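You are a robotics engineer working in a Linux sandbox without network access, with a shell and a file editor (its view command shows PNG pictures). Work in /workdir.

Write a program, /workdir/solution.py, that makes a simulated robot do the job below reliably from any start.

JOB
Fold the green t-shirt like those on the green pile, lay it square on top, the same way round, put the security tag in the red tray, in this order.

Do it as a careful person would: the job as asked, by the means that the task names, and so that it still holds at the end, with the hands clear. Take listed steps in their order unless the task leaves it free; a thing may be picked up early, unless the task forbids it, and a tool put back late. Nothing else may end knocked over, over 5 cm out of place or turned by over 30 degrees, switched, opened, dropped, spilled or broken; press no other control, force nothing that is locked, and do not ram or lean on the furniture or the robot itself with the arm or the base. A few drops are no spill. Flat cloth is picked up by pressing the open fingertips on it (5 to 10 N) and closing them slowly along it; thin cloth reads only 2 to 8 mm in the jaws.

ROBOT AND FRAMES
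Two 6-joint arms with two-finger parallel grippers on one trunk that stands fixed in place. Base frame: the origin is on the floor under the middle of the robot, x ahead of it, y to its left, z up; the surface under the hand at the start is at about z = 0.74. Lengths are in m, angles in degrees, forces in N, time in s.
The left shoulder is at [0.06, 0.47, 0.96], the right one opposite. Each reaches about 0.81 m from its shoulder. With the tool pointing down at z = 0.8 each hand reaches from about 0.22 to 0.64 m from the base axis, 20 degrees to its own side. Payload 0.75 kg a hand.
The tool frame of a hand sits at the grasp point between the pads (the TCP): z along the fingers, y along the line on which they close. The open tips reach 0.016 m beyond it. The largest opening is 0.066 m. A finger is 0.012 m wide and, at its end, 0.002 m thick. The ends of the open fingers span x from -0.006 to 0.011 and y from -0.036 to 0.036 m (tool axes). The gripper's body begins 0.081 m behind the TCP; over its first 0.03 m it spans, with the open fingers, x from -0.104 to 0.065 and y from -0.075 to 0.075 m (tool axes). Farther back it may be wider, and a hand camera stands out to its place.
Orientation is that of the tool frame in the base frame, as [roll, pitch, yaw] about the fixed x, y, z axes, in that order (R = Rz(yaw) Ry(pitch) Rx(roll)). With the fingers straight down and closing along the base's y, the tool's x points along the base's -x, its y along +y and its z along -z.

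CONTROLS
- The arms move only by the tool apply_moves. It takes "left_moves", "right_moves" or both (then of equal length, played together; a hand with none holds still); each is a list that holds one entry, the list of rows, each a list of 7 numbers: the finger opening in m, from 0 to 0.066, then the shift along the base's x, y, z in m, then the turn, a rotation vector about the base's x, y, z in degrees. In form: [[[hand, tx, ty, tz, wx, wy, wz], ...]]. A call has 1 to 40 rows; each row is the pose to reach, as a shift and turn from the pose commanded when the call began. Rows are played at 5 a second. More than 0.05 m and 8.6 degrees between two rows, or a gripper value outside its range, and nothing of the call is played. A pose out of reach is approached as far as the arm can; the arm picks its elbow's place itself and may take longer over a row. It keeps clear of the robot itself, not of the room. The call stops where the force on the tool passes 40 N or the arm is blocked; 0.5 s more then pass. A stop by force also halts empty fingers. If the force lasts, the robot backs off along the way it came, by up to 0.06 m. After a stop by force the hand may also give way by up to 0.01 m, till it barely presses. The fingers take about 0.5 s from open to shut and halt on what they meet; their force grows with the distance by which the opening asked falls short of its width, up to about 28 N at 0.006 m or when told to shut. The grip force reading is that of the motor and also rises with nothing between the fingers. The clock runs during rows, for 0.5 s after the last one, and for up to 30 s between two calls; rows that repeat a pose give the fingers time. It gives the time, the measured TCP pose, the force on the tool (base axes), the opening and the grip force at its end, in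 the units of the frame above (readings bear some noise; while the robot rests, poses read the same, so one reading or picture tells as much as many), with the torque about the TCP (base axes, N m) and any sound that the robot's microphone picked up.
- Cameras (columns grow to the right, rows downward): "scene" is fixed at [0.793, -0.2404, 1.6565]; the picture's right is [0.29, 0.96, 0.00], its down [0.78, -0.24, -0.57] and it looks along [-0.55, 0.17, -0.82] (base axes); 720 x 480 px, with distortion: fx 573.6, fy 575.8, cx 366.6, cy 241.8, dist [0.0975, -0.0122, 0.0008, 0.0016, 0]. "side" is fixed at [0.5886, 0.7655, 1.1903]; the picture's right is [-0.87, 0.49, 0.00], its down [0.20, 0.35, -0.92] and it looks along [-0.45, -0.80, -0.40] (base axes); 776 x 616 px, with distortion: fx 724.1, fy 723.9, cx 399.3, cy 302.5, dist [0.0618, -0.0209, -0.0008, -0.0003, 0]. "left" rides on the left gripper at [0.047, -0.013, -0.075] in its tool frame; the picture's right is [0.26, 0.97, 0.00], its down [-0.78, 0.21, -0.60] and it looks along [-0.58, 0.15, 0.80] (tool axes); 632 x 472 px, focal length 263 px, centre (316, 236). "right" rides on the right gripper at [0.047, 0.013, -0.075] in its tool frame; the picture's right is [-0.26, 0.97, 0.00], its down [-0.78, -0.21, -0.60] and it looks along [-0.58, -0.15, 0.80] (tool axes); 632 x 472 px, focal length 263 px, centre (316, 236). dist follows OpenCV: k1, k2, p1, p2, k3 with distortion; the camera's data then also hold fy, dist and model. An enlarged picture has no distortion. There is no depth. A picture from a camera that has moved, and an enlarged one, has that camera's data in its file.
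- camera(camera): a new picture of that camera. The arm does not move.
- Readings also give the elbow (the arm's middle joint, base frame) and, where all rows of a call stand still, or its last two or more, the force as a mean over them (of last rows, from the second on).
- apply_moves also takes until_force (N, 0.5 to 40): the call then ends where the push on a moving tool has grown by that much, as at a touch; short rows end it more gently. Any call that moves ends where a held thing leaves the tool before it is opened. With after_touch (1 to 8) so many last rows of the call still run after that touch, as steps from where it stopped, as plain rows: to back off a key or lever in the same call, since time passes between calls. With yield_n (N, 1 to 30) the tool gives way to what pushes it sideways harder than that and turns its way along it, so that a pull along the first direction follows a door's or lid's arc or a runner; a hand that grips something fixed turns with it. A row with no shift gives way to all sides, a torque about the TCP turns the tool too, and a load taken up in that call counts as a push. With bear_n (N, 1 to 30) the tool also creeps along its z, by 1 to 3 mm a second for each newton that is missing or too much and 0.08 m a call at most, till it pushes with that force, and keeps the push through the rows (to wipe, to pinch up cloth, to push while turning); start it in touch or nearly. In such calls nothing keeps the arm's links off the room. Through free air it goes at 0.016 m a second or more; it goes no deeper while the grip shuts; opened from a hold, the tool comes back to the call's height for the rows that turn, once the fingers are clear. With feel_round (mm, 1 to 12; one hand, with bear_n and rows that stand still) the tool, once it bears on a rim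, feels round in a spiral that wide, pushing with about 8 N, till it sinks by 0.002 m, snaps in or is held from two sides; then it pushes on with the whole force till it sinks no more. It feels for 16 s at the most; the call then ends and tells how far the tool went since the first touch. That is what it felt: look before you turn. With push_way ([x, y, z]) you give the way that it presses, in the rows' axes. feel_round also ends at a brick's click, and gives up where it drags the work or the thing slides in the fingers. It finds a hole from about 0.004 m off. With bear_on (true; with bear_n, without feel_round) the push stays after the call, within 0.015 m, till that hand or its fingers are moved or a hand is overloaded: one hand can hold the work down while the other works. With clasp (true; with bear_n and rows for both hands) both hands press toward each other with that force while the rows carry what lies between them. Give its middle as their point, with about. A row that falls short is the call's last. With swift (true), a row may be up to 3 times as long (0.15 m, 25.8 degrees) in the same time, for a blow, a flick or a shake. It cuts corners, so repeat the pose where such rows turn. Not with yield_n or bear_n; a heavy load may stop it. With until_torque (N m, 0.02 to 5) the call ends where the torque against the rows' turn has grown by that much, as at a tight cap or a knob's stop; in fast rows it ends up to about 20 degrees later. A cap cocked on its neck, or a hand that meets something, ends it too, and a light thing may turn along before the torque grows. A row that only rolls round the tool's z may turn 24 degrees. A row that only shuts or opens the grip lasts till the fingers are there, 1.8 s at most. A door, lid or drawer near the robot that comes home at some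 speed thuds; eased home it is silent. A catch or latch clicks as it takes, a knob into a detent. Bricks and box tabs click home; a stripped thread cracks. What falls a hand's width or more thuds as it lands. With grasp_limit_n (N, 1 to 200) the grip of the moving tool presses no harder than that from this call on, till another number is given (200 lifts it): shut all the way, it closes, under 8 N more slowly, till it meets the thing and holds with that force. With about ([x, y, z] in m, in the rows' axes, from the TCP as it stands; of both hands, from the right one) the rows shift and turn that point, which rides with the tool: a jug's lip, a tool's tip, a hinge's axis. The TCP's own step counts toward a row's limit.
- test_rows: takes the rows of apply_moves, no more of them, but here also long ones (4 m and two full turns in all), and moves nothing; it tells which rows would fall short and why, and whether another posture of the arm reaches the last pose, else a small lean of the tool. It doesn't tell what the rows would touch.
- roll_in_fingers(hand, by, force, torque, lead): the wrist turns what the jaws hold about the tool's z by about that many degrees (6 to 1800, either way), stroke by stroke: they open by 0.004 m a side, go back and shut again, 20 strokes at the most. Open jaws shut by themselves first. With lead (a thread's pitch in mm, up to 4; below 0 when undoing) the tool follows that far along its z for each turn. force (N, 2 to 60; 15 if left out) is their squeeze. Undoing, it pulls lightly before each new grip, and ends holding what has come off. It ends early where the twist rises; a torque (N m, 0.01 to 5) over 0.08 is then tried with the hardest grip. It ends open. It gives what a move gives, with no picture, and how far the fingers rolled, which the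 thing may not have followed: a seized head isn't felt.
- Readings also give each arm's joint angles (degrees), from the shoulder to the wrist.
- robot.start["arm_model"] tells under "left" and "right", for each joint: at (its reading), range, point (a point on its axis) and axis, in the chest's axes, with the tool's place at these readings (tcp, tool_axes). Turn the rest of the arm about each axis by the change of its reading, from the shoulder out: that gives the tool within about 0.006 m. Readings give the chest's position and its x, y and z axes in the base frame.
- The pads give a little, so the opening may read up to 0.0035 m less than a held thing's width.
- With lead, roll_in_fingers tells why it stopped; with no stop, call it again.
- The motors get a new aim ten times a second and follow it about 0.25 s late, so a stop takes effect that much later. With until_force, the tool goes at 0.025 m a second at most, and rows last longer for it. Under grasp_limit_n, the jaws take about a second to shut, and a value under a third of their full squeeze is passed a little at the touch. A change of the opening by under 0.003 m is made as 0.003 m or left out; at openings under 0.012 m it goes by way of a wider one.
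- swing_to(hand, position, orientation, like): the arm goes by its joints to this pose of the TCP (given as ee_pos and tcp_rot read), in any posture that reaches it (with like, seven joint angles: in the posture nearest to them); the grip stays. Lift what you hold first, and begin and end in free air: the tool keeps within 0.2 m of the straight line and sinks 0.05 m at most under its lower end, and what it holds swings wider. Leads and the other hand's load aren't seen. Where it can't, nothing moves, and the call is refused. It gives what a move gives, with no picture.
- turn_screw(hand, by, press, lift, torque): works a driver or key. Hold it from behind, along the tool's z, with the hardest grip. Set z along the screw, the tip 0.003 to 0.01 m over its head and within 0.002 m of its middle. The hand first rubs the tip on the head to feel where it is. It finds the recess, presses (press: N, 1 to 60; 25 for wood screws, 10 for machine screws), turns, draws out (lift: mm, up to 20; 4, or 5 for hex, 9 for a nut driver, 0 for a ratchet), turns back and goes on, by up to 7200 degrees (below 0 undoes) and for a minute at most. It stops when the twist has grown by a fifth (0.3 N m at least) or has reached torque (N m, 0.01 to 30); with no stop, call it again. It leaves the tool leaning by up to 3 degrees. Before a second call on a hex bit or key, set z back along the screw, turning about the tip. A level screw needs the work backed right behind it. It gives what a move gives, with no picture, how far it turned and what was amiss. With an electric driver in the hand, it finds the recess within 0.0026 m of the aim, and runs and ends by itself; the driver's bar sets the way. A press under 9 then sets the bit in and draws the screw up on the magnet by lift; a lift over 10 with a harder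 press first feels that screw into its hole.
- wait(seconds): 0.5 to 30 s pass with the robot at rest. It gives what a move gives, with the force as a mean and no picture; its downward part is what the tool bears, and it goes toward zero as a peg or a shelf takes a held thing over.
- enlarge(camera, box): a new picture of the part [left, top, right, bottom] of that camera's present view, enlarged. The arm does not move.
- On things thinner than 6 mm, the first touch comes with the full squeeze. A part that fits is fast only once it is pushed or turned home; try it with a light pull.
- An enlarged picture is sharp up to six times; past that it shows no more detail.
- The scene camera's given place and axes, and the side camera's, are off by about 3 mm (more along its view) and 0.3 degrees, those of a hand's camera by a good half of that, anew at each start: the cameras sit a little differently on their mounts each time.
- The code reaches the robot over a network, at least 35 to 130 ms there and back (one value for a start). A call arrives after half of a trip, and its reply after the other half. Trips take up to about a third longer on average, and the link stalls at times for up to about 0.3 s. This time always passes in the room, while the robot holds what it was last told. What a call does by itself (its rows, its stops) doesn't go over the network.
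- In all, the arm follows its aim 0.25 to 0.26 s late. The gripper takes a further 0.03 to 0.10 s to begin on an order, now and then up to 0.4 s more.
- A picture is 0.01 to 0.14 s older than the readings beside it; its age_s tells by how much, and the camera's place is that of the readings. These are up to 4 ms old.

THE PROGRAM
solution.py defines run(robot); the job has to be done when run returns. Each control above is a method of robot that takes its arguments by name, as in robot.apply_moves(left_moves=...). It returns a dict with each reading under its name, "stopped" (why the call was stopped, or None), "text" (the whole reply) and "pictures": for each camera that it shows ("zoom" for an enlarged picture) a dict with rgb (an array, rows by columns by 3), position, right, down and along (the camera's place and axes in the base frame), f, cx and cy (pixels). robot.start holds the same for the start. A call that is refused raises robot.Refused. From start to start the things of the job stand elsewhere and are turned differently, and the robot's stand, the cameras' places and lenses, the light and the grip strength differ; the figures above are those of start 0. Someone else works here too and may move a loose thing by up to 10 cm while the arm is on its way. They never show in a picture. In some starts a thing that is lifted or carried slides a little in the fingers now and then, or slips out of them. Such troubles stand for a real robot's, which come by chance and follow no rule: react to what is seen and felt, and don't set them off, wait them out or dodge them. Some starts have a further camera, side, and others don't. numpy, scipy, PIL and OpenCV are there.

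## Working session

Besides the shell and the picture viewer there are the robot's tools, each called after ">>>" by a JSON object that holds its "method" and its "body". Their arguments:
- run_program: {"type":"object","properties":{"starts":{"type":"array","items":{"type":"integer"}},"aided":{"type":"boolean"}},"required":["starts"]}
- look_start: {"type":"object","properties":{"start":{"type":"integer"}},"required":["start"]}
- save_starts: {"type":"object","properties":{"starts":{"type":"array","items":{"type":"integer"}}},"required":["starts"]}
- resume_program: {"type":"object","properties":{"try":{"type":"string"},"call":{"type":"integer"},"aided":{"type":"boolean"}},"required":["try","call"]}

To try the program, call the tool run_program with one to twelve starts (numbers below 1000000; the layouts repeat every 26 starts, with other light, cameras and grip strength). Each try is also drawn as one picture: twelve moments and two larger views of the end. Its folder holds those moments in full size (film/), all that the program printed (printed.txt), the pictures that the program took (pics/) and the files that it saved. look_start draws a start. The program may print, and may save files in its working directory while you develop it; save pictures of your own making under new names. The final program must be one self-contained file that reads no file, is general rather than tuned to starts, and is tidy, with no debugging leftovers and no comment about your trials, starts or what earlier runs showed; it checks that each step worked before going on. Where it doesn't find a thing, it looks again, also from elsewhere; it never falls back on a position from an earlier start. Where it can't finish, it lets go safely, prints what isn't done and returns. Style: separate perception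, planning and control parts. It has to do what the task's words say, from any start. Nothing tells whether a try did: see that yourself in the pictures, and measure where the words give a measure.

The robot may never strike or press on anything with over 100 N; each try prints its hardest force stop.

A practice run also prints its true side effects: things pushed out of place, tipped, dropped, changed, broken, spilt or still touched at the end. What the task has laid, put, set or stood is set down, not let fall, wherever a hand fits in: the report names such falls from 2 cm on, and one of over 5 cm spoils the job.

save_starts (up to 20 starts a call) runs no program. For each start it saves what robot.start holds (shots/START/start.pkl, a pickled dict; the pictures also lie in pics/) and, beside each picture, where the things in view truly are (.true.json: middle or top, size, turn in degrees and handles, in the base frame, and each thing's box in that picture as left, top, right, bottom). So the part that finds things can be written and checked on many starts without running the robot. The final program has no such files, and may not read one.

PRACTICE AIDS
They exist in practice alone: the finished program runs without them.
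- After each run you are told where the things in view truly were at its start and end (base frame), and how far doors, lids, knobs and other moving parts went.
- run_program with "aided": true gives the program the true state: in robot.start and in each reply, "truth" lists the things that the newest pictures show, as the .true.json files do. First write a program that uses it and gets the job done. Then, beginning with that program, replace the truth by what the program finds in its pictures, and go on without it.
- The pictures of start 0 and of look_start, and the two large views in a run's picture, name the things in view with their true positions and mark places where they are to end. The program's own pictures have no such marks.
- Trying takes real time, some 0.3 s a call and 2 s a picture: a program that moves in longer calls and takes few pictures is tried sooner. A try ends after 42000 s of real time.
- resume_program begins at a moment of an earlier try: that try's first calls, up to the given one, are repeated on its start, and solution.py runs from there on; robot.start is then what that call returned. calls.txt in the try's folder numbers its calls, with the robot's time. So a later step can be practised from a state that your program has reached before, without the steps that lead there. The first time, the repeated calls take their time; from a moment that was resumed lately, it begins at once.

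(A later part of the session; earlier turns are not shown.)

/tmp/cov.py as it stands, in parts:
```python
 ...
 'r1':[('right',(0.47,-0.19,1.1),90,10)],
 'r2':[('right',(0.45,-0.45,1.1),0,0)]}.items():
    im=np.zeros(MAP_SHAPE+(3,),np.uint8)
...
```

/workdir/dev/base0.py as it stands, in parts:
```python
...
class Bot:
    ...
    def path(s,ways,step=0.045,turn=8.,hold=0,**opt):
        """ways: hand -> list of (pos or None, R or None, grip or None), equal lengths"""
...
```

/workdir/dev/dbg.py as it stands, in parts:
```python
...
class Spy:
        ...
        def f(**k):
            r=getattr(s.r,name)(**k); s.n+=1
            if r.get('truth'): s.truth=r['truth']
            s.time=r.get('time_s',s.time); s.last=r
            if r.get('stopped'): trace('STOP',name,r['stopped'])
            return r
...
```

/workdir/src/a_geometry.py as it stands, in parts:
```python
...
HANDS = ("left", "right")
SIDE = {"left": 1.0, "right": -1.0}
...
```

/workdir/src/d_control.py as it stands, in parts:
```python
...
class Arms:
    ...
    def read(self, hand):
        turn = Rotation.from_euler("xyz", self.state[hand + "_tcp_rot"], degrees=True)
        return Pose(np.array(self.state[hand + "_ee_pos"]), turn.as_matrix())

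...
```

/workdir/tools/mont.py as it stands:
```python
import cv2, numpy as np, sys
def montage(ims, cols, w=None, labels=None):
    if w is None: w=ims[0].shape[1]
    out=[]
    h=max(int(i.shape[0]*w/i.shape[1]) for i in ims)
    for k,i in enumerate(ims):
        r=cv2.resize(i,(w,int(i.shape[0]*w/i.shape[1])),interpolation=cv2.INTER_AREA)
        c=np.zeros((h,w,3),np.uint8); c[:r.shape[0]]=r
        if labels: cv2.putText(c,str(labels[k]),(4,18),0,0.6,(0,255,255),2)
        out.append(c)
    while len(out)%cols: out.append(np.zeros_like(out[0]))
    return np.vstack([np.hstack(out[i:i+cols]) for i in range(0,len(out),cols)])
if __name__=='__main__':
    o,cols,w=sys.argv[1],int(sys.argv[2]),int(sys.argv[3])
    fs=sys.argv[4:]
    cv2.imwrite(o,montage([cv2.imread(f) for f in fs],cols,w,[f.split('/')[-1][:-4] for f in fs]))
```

View /workdir/view/a.png

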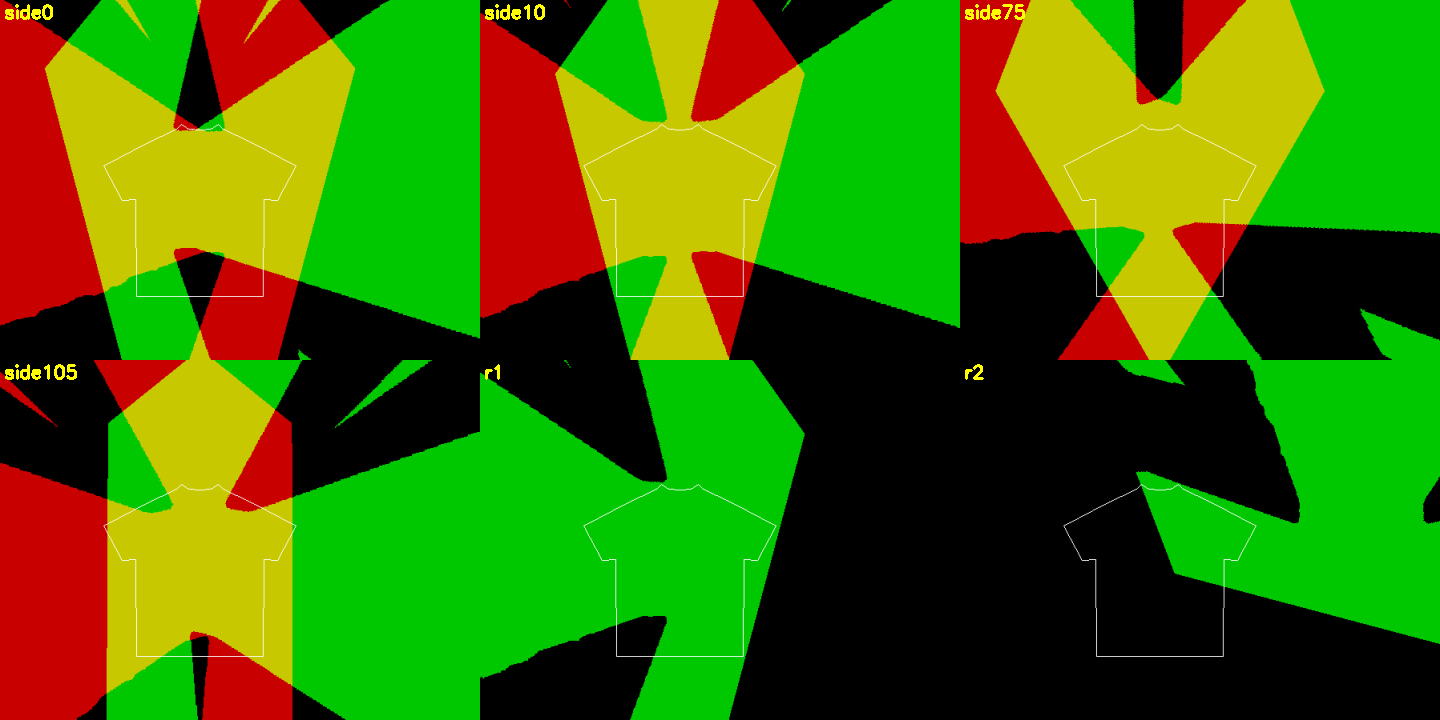

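```bash
cd /workdir && python3 - <<'E'
s=open('/tmp/cov.py').read()
a=s.index("{\n 'side0'"); b=s.index(".items()")
s=s[:a]+"""{f'{y} {z} {yaw} {lean}':[(h,(0.47,y*SIDE[h],z),-yaw*SIDE[h],lean) for h in HANDS] for y,z,yaw,lean in ((0.12,1.12,90,20),(0.15,1.12,100,25),(0.13,1.14,95,30),(0.11,1.14,100,30),(0.2,1.14,100,35),(0.11,1.14,105,18))}"""+s[b:]
exec(s)
E
```

```text
0.12 1.12 90 20 left [-34.  32.  32. -17. 100.  51.] 18 [ 0.062 -0.395 -0.917]
0.12 1.12 90 20 right [ 34.  32.  32.  17. 100. -51.] 18 [ 0.062  0.395 -0.917]
0.15 1.12 100 25 left [-28.  35.  26. -25. 109.  61.] 12 [-0.073 -0.416 -0.906]
0.15 1.12 100 25 right [ 28.  35.  26.  25. 109. -61.] 12 [-0.073  0.416 -0.906]
0.13 1.14 95 30 left [-29.  37.  21. -29. 107.  54.] 7 [-0.044 -0.498 -0.866]
0.13 1.14 95 30 right [ 29.  37.  21.  29. 107. -54.] 7 [-0.044  0.498 -0.866]
0.11 1.14 100 30 left [-30.  36.  23. -30. 103.  59.] 9 [-0.031 -0.542 -0.84 ]
0.11 1.14 100 30 right [ 30.  36.  23.  30. 103. -59.] 9 [-0.031  0.542 -0.84 ]
0.2 1.14 100 35 left [-19.  24.  45. -35. 102.  71.] 20 [-0.1   -0.565 -0.819]
0.2 1.14 100 35 right [ 19.  24.  45.  35. 102. -71.] 20 [-0.1    0.565 -0.819]
0.11 1.14 105 18 left [-34.  30.  31. -19.  97.  67.] 17 [ 0.101 -0.458 -0.883]
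0.11 1.14 105 18 right [ 34.  30.  31.  19.  97. -67.] 17 [ 0.101  0.458 -0.883]
```

View /workdir/view/a.png

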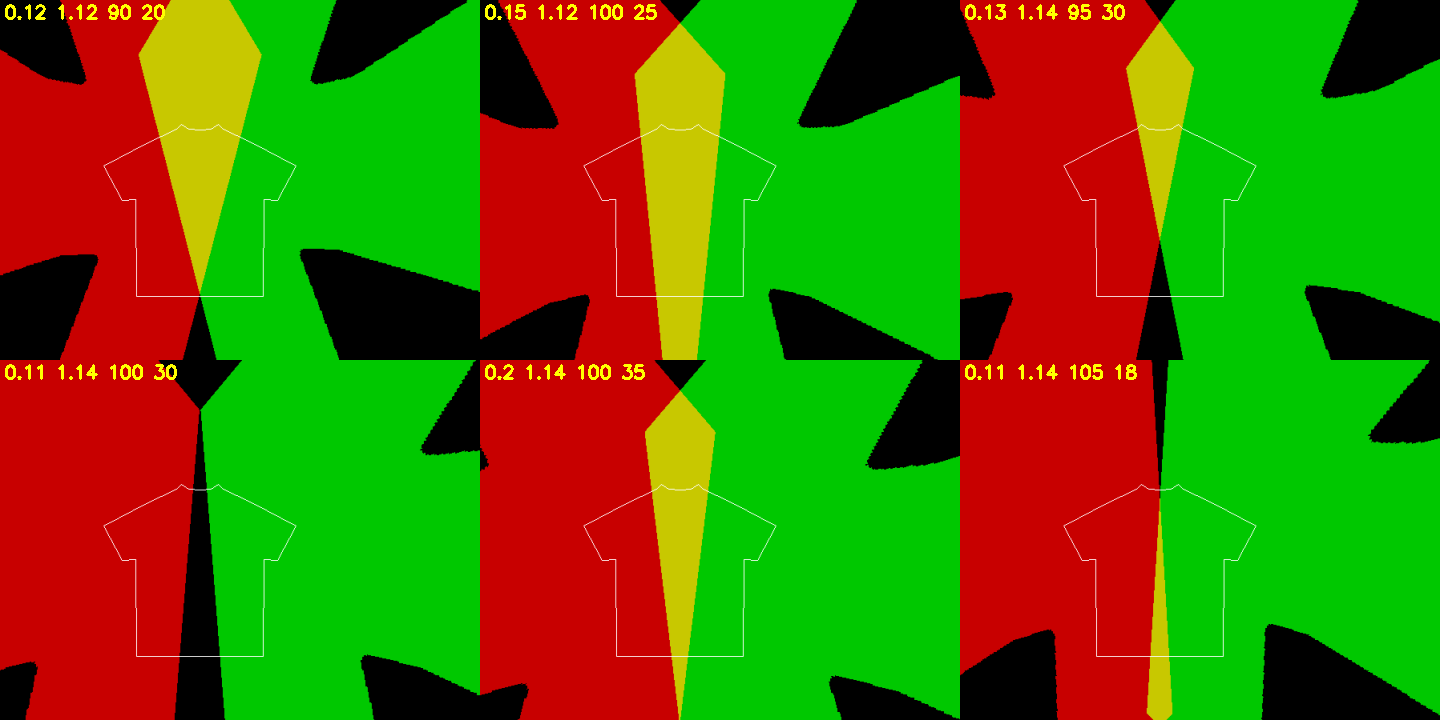

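```bash
cd /workdir && cat dev/e5.py | head -20; cat tools/build.py; cat runs/009_start7/trace.txt | cut -c1-220 | sed -n 1,200p | grep -v own | tail -42; cat runs/009_start7/printed.txt | tail -5
```

```text
def frame_of(robot):
    t=robot.shirt(); oc=np.array(t['own_corners'])[:,:2]; hem=(oc[0]+oc[1])/2
    return np.r_[hem,bearing(np.array(t['neck'][:2])-hem)]
def corners(robot,h,f):
    oc=np.array(robot.shirt()['own_corners'])[:,:2]; v=seen_from(oc,f)[:,1]*SIDE[h]
    return oc[int(np.argmax(v[:2]))],oc[2+int(np.argmax(v[2:]))]
def arc(a,b,top,n=6,z0=TABLE_Z+0.008,z1=TABLE_Z+0.014):
    return [at(a+(b-a)*(1-np.cos(np.pi*k/n))/2,z0+(z1-z0)*k/n+top*np.sin(np.pi*k/n)) for k in range(1,n+1)]
def run(robot):
    robot,cal,arms,eyes,views=begin(robot)
    near,left,_=table_edges(views); tray=np.array(cal.things['tray'])
    variant=int(round(robot.shirt()['centre'][0]*1000))%2; trace('variant',variant,near,left,tray)
    pile=truth_of(robot,'folded green t-shirt')
    move_tray(arms,tray,np.array([max(near+0.11,0.33),min(left-0.07,0.45),0.0]))
    t=robot.shirt(); c=np.array(t['centre']); oc=np.array(t['own_corners'])
    ang=bearing(oc[2]-oc[0])-85.6; g=(c+rot_z(ang)@[0.062,0.085,0])[:2]
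    h='left' if pinch_posture('left',g,most_lean=30) else 'right'; o=OTHER[h]; sd=SIDE[h]; y0=-0.03 if left<0.45 else 0.0
    P=looking(o,np.array([0.33,-sd*0.33,1.1]),at((0.45,-sd*0.2),TABLE_Z),0); arms.go(o,S(P))
    pinch(arms,{h:(g,None,90)}); X=0.48
    carry(arms,{h:[at(g,0.9),(X,-sd*0.1,1.23),(X,-sd*0.12,1.19),(X,sd*0.05,0.98),(X,sd*0.27,0.80)]}); state('laid',arms)
import sys,glob
s=''.join(open(f).read() for f in sorted(glob.glob('/workdir/src/*.py')))
for f in sys.argv[1:]: s+='\n\n'+open(f).read()
open('/workdir/solution.py','w').write(s); compile(s,'solution.py','exec')
[64 108s 614r] pinch left [0.287 0.14  0.74 ] -92 5 right [ 0.287 -0.132  0.74 ] 88 5
[66 112s 648r] pinched l[0.288 0.138 0.745] w2.7/30 Fz8.4 r[ 0.288 -0.13   0.744] w3.6/31 Fz9.0 
[67 120s 716r] carried l[0.307 0.141 0.776] w2.4/30 Fz3.0 r[ 0.309 -0.141  0.775] w3.3/30 Fz2.1 
[68 121s 725r] carried l[0.295 0.142 0.767] w2.4/30 Fz2.3 r[ 0.294 -0.141  0.767] w3.3/30 Fz2.3 
[75 129s 745r] seen l[0.48  0.157 1.071] w65.4/0 Fz-5.8 r[ 0.478 -0.161  1.073] w66.0/0 Fz-5.6 
[75 129s 745r] fit [0.714 0.001 0.264] share 0.929 hem -0.448
[75 129s 745r] == side
[77 132s 747r] pinch left [0.597 0.176 0.74 ] 0 10
[79 140s 820r] pinched l[0.6   0.173 0.751] w8.1/5 Fz8.7 r[ 0.334 -0.396  1.063] w66.0/0 Fz2.2 
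[80 143s 848r] carried l[0.606 0.021 0.759] w4.8/28 Fz9.3 r[ 0.334 -0.396  1.064] w66.0/0 Fz3.0 
[87 150s 878r] seen l[0.471 0.16  1.073] w66.0/0 Fz-8.5 r[ 0.47  -0.162  1.067] w66.0/0 Fz3.3 
[87 150s 878r] fit [ 0.706 -0.016 -2.524] share 0.787 hem -0.424
[89 153s 880r] pinch left [0.312 0.151 0.74 ] -3 5
[91 156s 898r] pinched l[0.312 0.15  0.746] w2.4/30 Fz7.4 r[ 0.331 -0.398  1.065] w66.0/0 Fz2.6 
[92 158s 913r] carried l[0.295 0.041 0.75 ] w2.4/30 Fz3.2 r[ 0.331 -0.398  1.065] w66.0/0 Fz2.0 
[99 169s 968r] seen l[0.471 0.157 1.07 ] w66.0/0 Fz-6.8 r[ 0.47  -0.161  1.063] w66.0/0 Fz-5.8 
[99 169s 968r] fit [ 0.701 -0.012 -2.462] share 0.74 hem -0.432
[101 172s 970r] pinch right [ 0.572 -0.191  0.74 ] -2 5
[103 175s 995r] pinched l[0.335 0.396 1.068] w66.0/0 Fz1.2 r[ 0.573 -0.187  0.747] w3.6/20 Fz9.4 
[104 178s 1025r] carried l[0.335 0.396 1.068] w66.0/0 Fz2.4 r[ 0.585 -0.019  0.753] w3.3/20 Fz6.5 
[111 185s 1063r] seen l[0.47  0.164 1.07 ] w66.0/0 Fz-8.0 r[ 0.471 -0.159  1.074] w66.0/0 Fz-6.9 
[111 185s 1063r] fit [ 0.705 -0.005 -2.173] share 0.552 hem -0.428
[113 188s 1065r] pinch right [ 0.287 -0.099  0.74 ] -2 5
[115 192s 1090r] pinched l[0.333 0.394 1.065] w66.0/0 Fz3.8 r[ 0.288 -0.098  0.746] w4.5/19 Fz8.9 
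[116 194s 1106r] carried l[0.333 0.394 1.065] w66.0/0 Fz2.6 r[ 0.289 -0.029  0.75 ] w4.2/19 Fz5.0 
[123 200s 1131r] seen l[0.469 0.163 1.068] w66.0/0 Fz-7.5 r[ 0.468 -0.158  1.071] w66.0/0 Fz-7.2 
[123 200s 1131r] fit [ 0.704 -0.004 -1.931] share 0.522 hem -0.43
[123 200s 1131r] == half
[125 204s 1134r] pinch right [0.285 0.01  0.74 ] 88 5
[127 208s 1156r] pinched l[0.334 0.397 1.06 ] w66.0/0 Fz2.4 r[0.286 0.01  0.745] w3.3/25 Fz9.1 
[128 210s 1172r] carried l[0.334 0.397 1.06 ] w66.0/0 Fz2.1 r[0.206 0.011 0.841] w3.3/25 Fz-3.7 
[130 212s 1189r] seen l[0.502 0.195 1.047] w66.0/0 Fz-5.0 r[0.206 0.01  0.841] w3.3/25 Fz-3.4 
[130 212s 1189r] fit [ 0.616 -0.015 -0.592] share 0.175 hem -0.15
[132 218s 1236r] carried l[0.332 0.4   1.063] w66.0/0 Fz2.1 r[ 0.569 -0.013  0.769] w3.3/24 Fz2.0 
[139 226s 1251r] seen l[0.468 0.164 1.069] w66.0/0 Fz-6.5 r[ 0.466 -0.163  1.068] w66.0/0 Fz-6.0 
[139 226s 1251r] fit [ 0.606 -0.013 -5.554] share 0.254 hem -0.21
[139 226s 1251r] == pile
[141 230s 1253r] pinch right [0.407 0.007 0.74 ] 84 5
[143 238s 1337r] pinched l[0.333 0.397 1.06 ] w66.0/0 Fz2.2 r[0.41  0.008 0.75 ] w8.4/4 Fz9.6 
[144 246s 1392r] carried l[0.333 0.397 1.06 ] w66.0/0 Fz2.6 r[ 0.598 -0.432  1.028] w3.9/27 Fz4.3 
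[147 250s 1427r] carried l[0.333 0.397 1.06 ] w66.0/0 Fz2.9 r[ 0.39  -0.494  0.827] w3.9/27 Fz1.0 
[152 257s 1441r] onpile l[0.333 0.397 1.06 ] w66.0/0 Fz1.7 r[ 0.486 -0.466  1.079] w66.0/0 Fz-5.4 
```

```bash
cd /workdir && ls runs/009_start7/film runs/009_start7/pics | tr '\n' ' '; python3 - <<'E'
import sys; sys.path.insert(0,'/workdir/tools')
from mont import montage
import cv2,glob
fs=sorted(glob.glob('/workdir/runs/009_start7/pics/*.png')); print(len(fs))
pick=[f for f in fs if 'scene' in f or 'side' in f][-2:]+sorted(glob.glob('/workdir/runs/009_start7/film/*'))[9:11]
cv2.imwrite('/workdir/view/a.png',montage([cv2.imread(f) for f in pick],2,640,[f.split('/')[-1] for f in pick]))
E
```

```text
runs/009_start7/film: 00_0s.png 01_14s.png 02_30s.png 03_53s.png 04_73s.png 05_96s.png 06_108s.png 07_133s.png 08_165s.png 09_196s.png 10_221s.png 11_257s.png  runs/009_start7/pics: 000_left.json 000_left.png 000_right.json 000_right.png 000_scene.json 000_scene.png 000_side.json 000_side.png 002_left.json 002_left.png 003_right.json 003_right.png 005_left.json 005_left.png 006_right.json 006_right.png 009_left.json 009_left.png 010_right.json 010_right.png 012_left.json 012_left.png 013_right.json 013_right.png 014_scene.json 014_scene.png 015_side.json 015_side.png 017_left.json 017_left.png 018_right.json 018_right.png 021_left.json 021_left.png 022_right.json 022_right.png 024_left.json 024_left.png 025_right.json 025_right.png 035_left.json 035_left.png 042_right.json 042_right.png 044_right.json 044_right.png 052_left.json 052_left.png 054_right.json 054_right.png 056_left.json 056_left.png 057_right.json 057_right.png 060_left.json 060_left.png 061_right.json 061_right.png 071_left.json 071_left.png 072_right.json 072_right.png 074_left.json 074_left.png 075_right.json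 075_right.png 078_left.json 078_left.png 079_right.json 079_right.png 088_left.json 088_left.png 089_right.json 089_right.png 091_left.json 091_left.png 092_right.json 092_right.png 094_left.json 094_left.png 102_left.json 102_left.png 103_right.json 103_right.png 105_left.json 105_left.png 106_right.json 106_right.png 109_left.json 109_left.png 116_left.json 116_left.png 117_right.json 117_right.png 119_left.json 119_left.png 120_right.json 120_right.png 122_right.json 122_right.png 129_left.json 129_left.png 130_right.json 130_right.png 133_left.json 133_left.png 134_right.json 134_right.png 136_right.json 136_right.png 143_left.json 143_left.png 144_right.json 144_right.png 146_left.json 146_left.png 147_right.json 147_right.png 149_right.json 149_right.png 155_left.json 155_left.png 161_left.json 161_left.png 162_right.json 162_right.png 164_left.json 164_left.png 165_right.json 165_right.png 167_right.json 167_right.png 172_scene.json 172_scene.png 173_side.json 173_side.png 177_right.json 177_right.png 179_right.json 179_right.png 70
```

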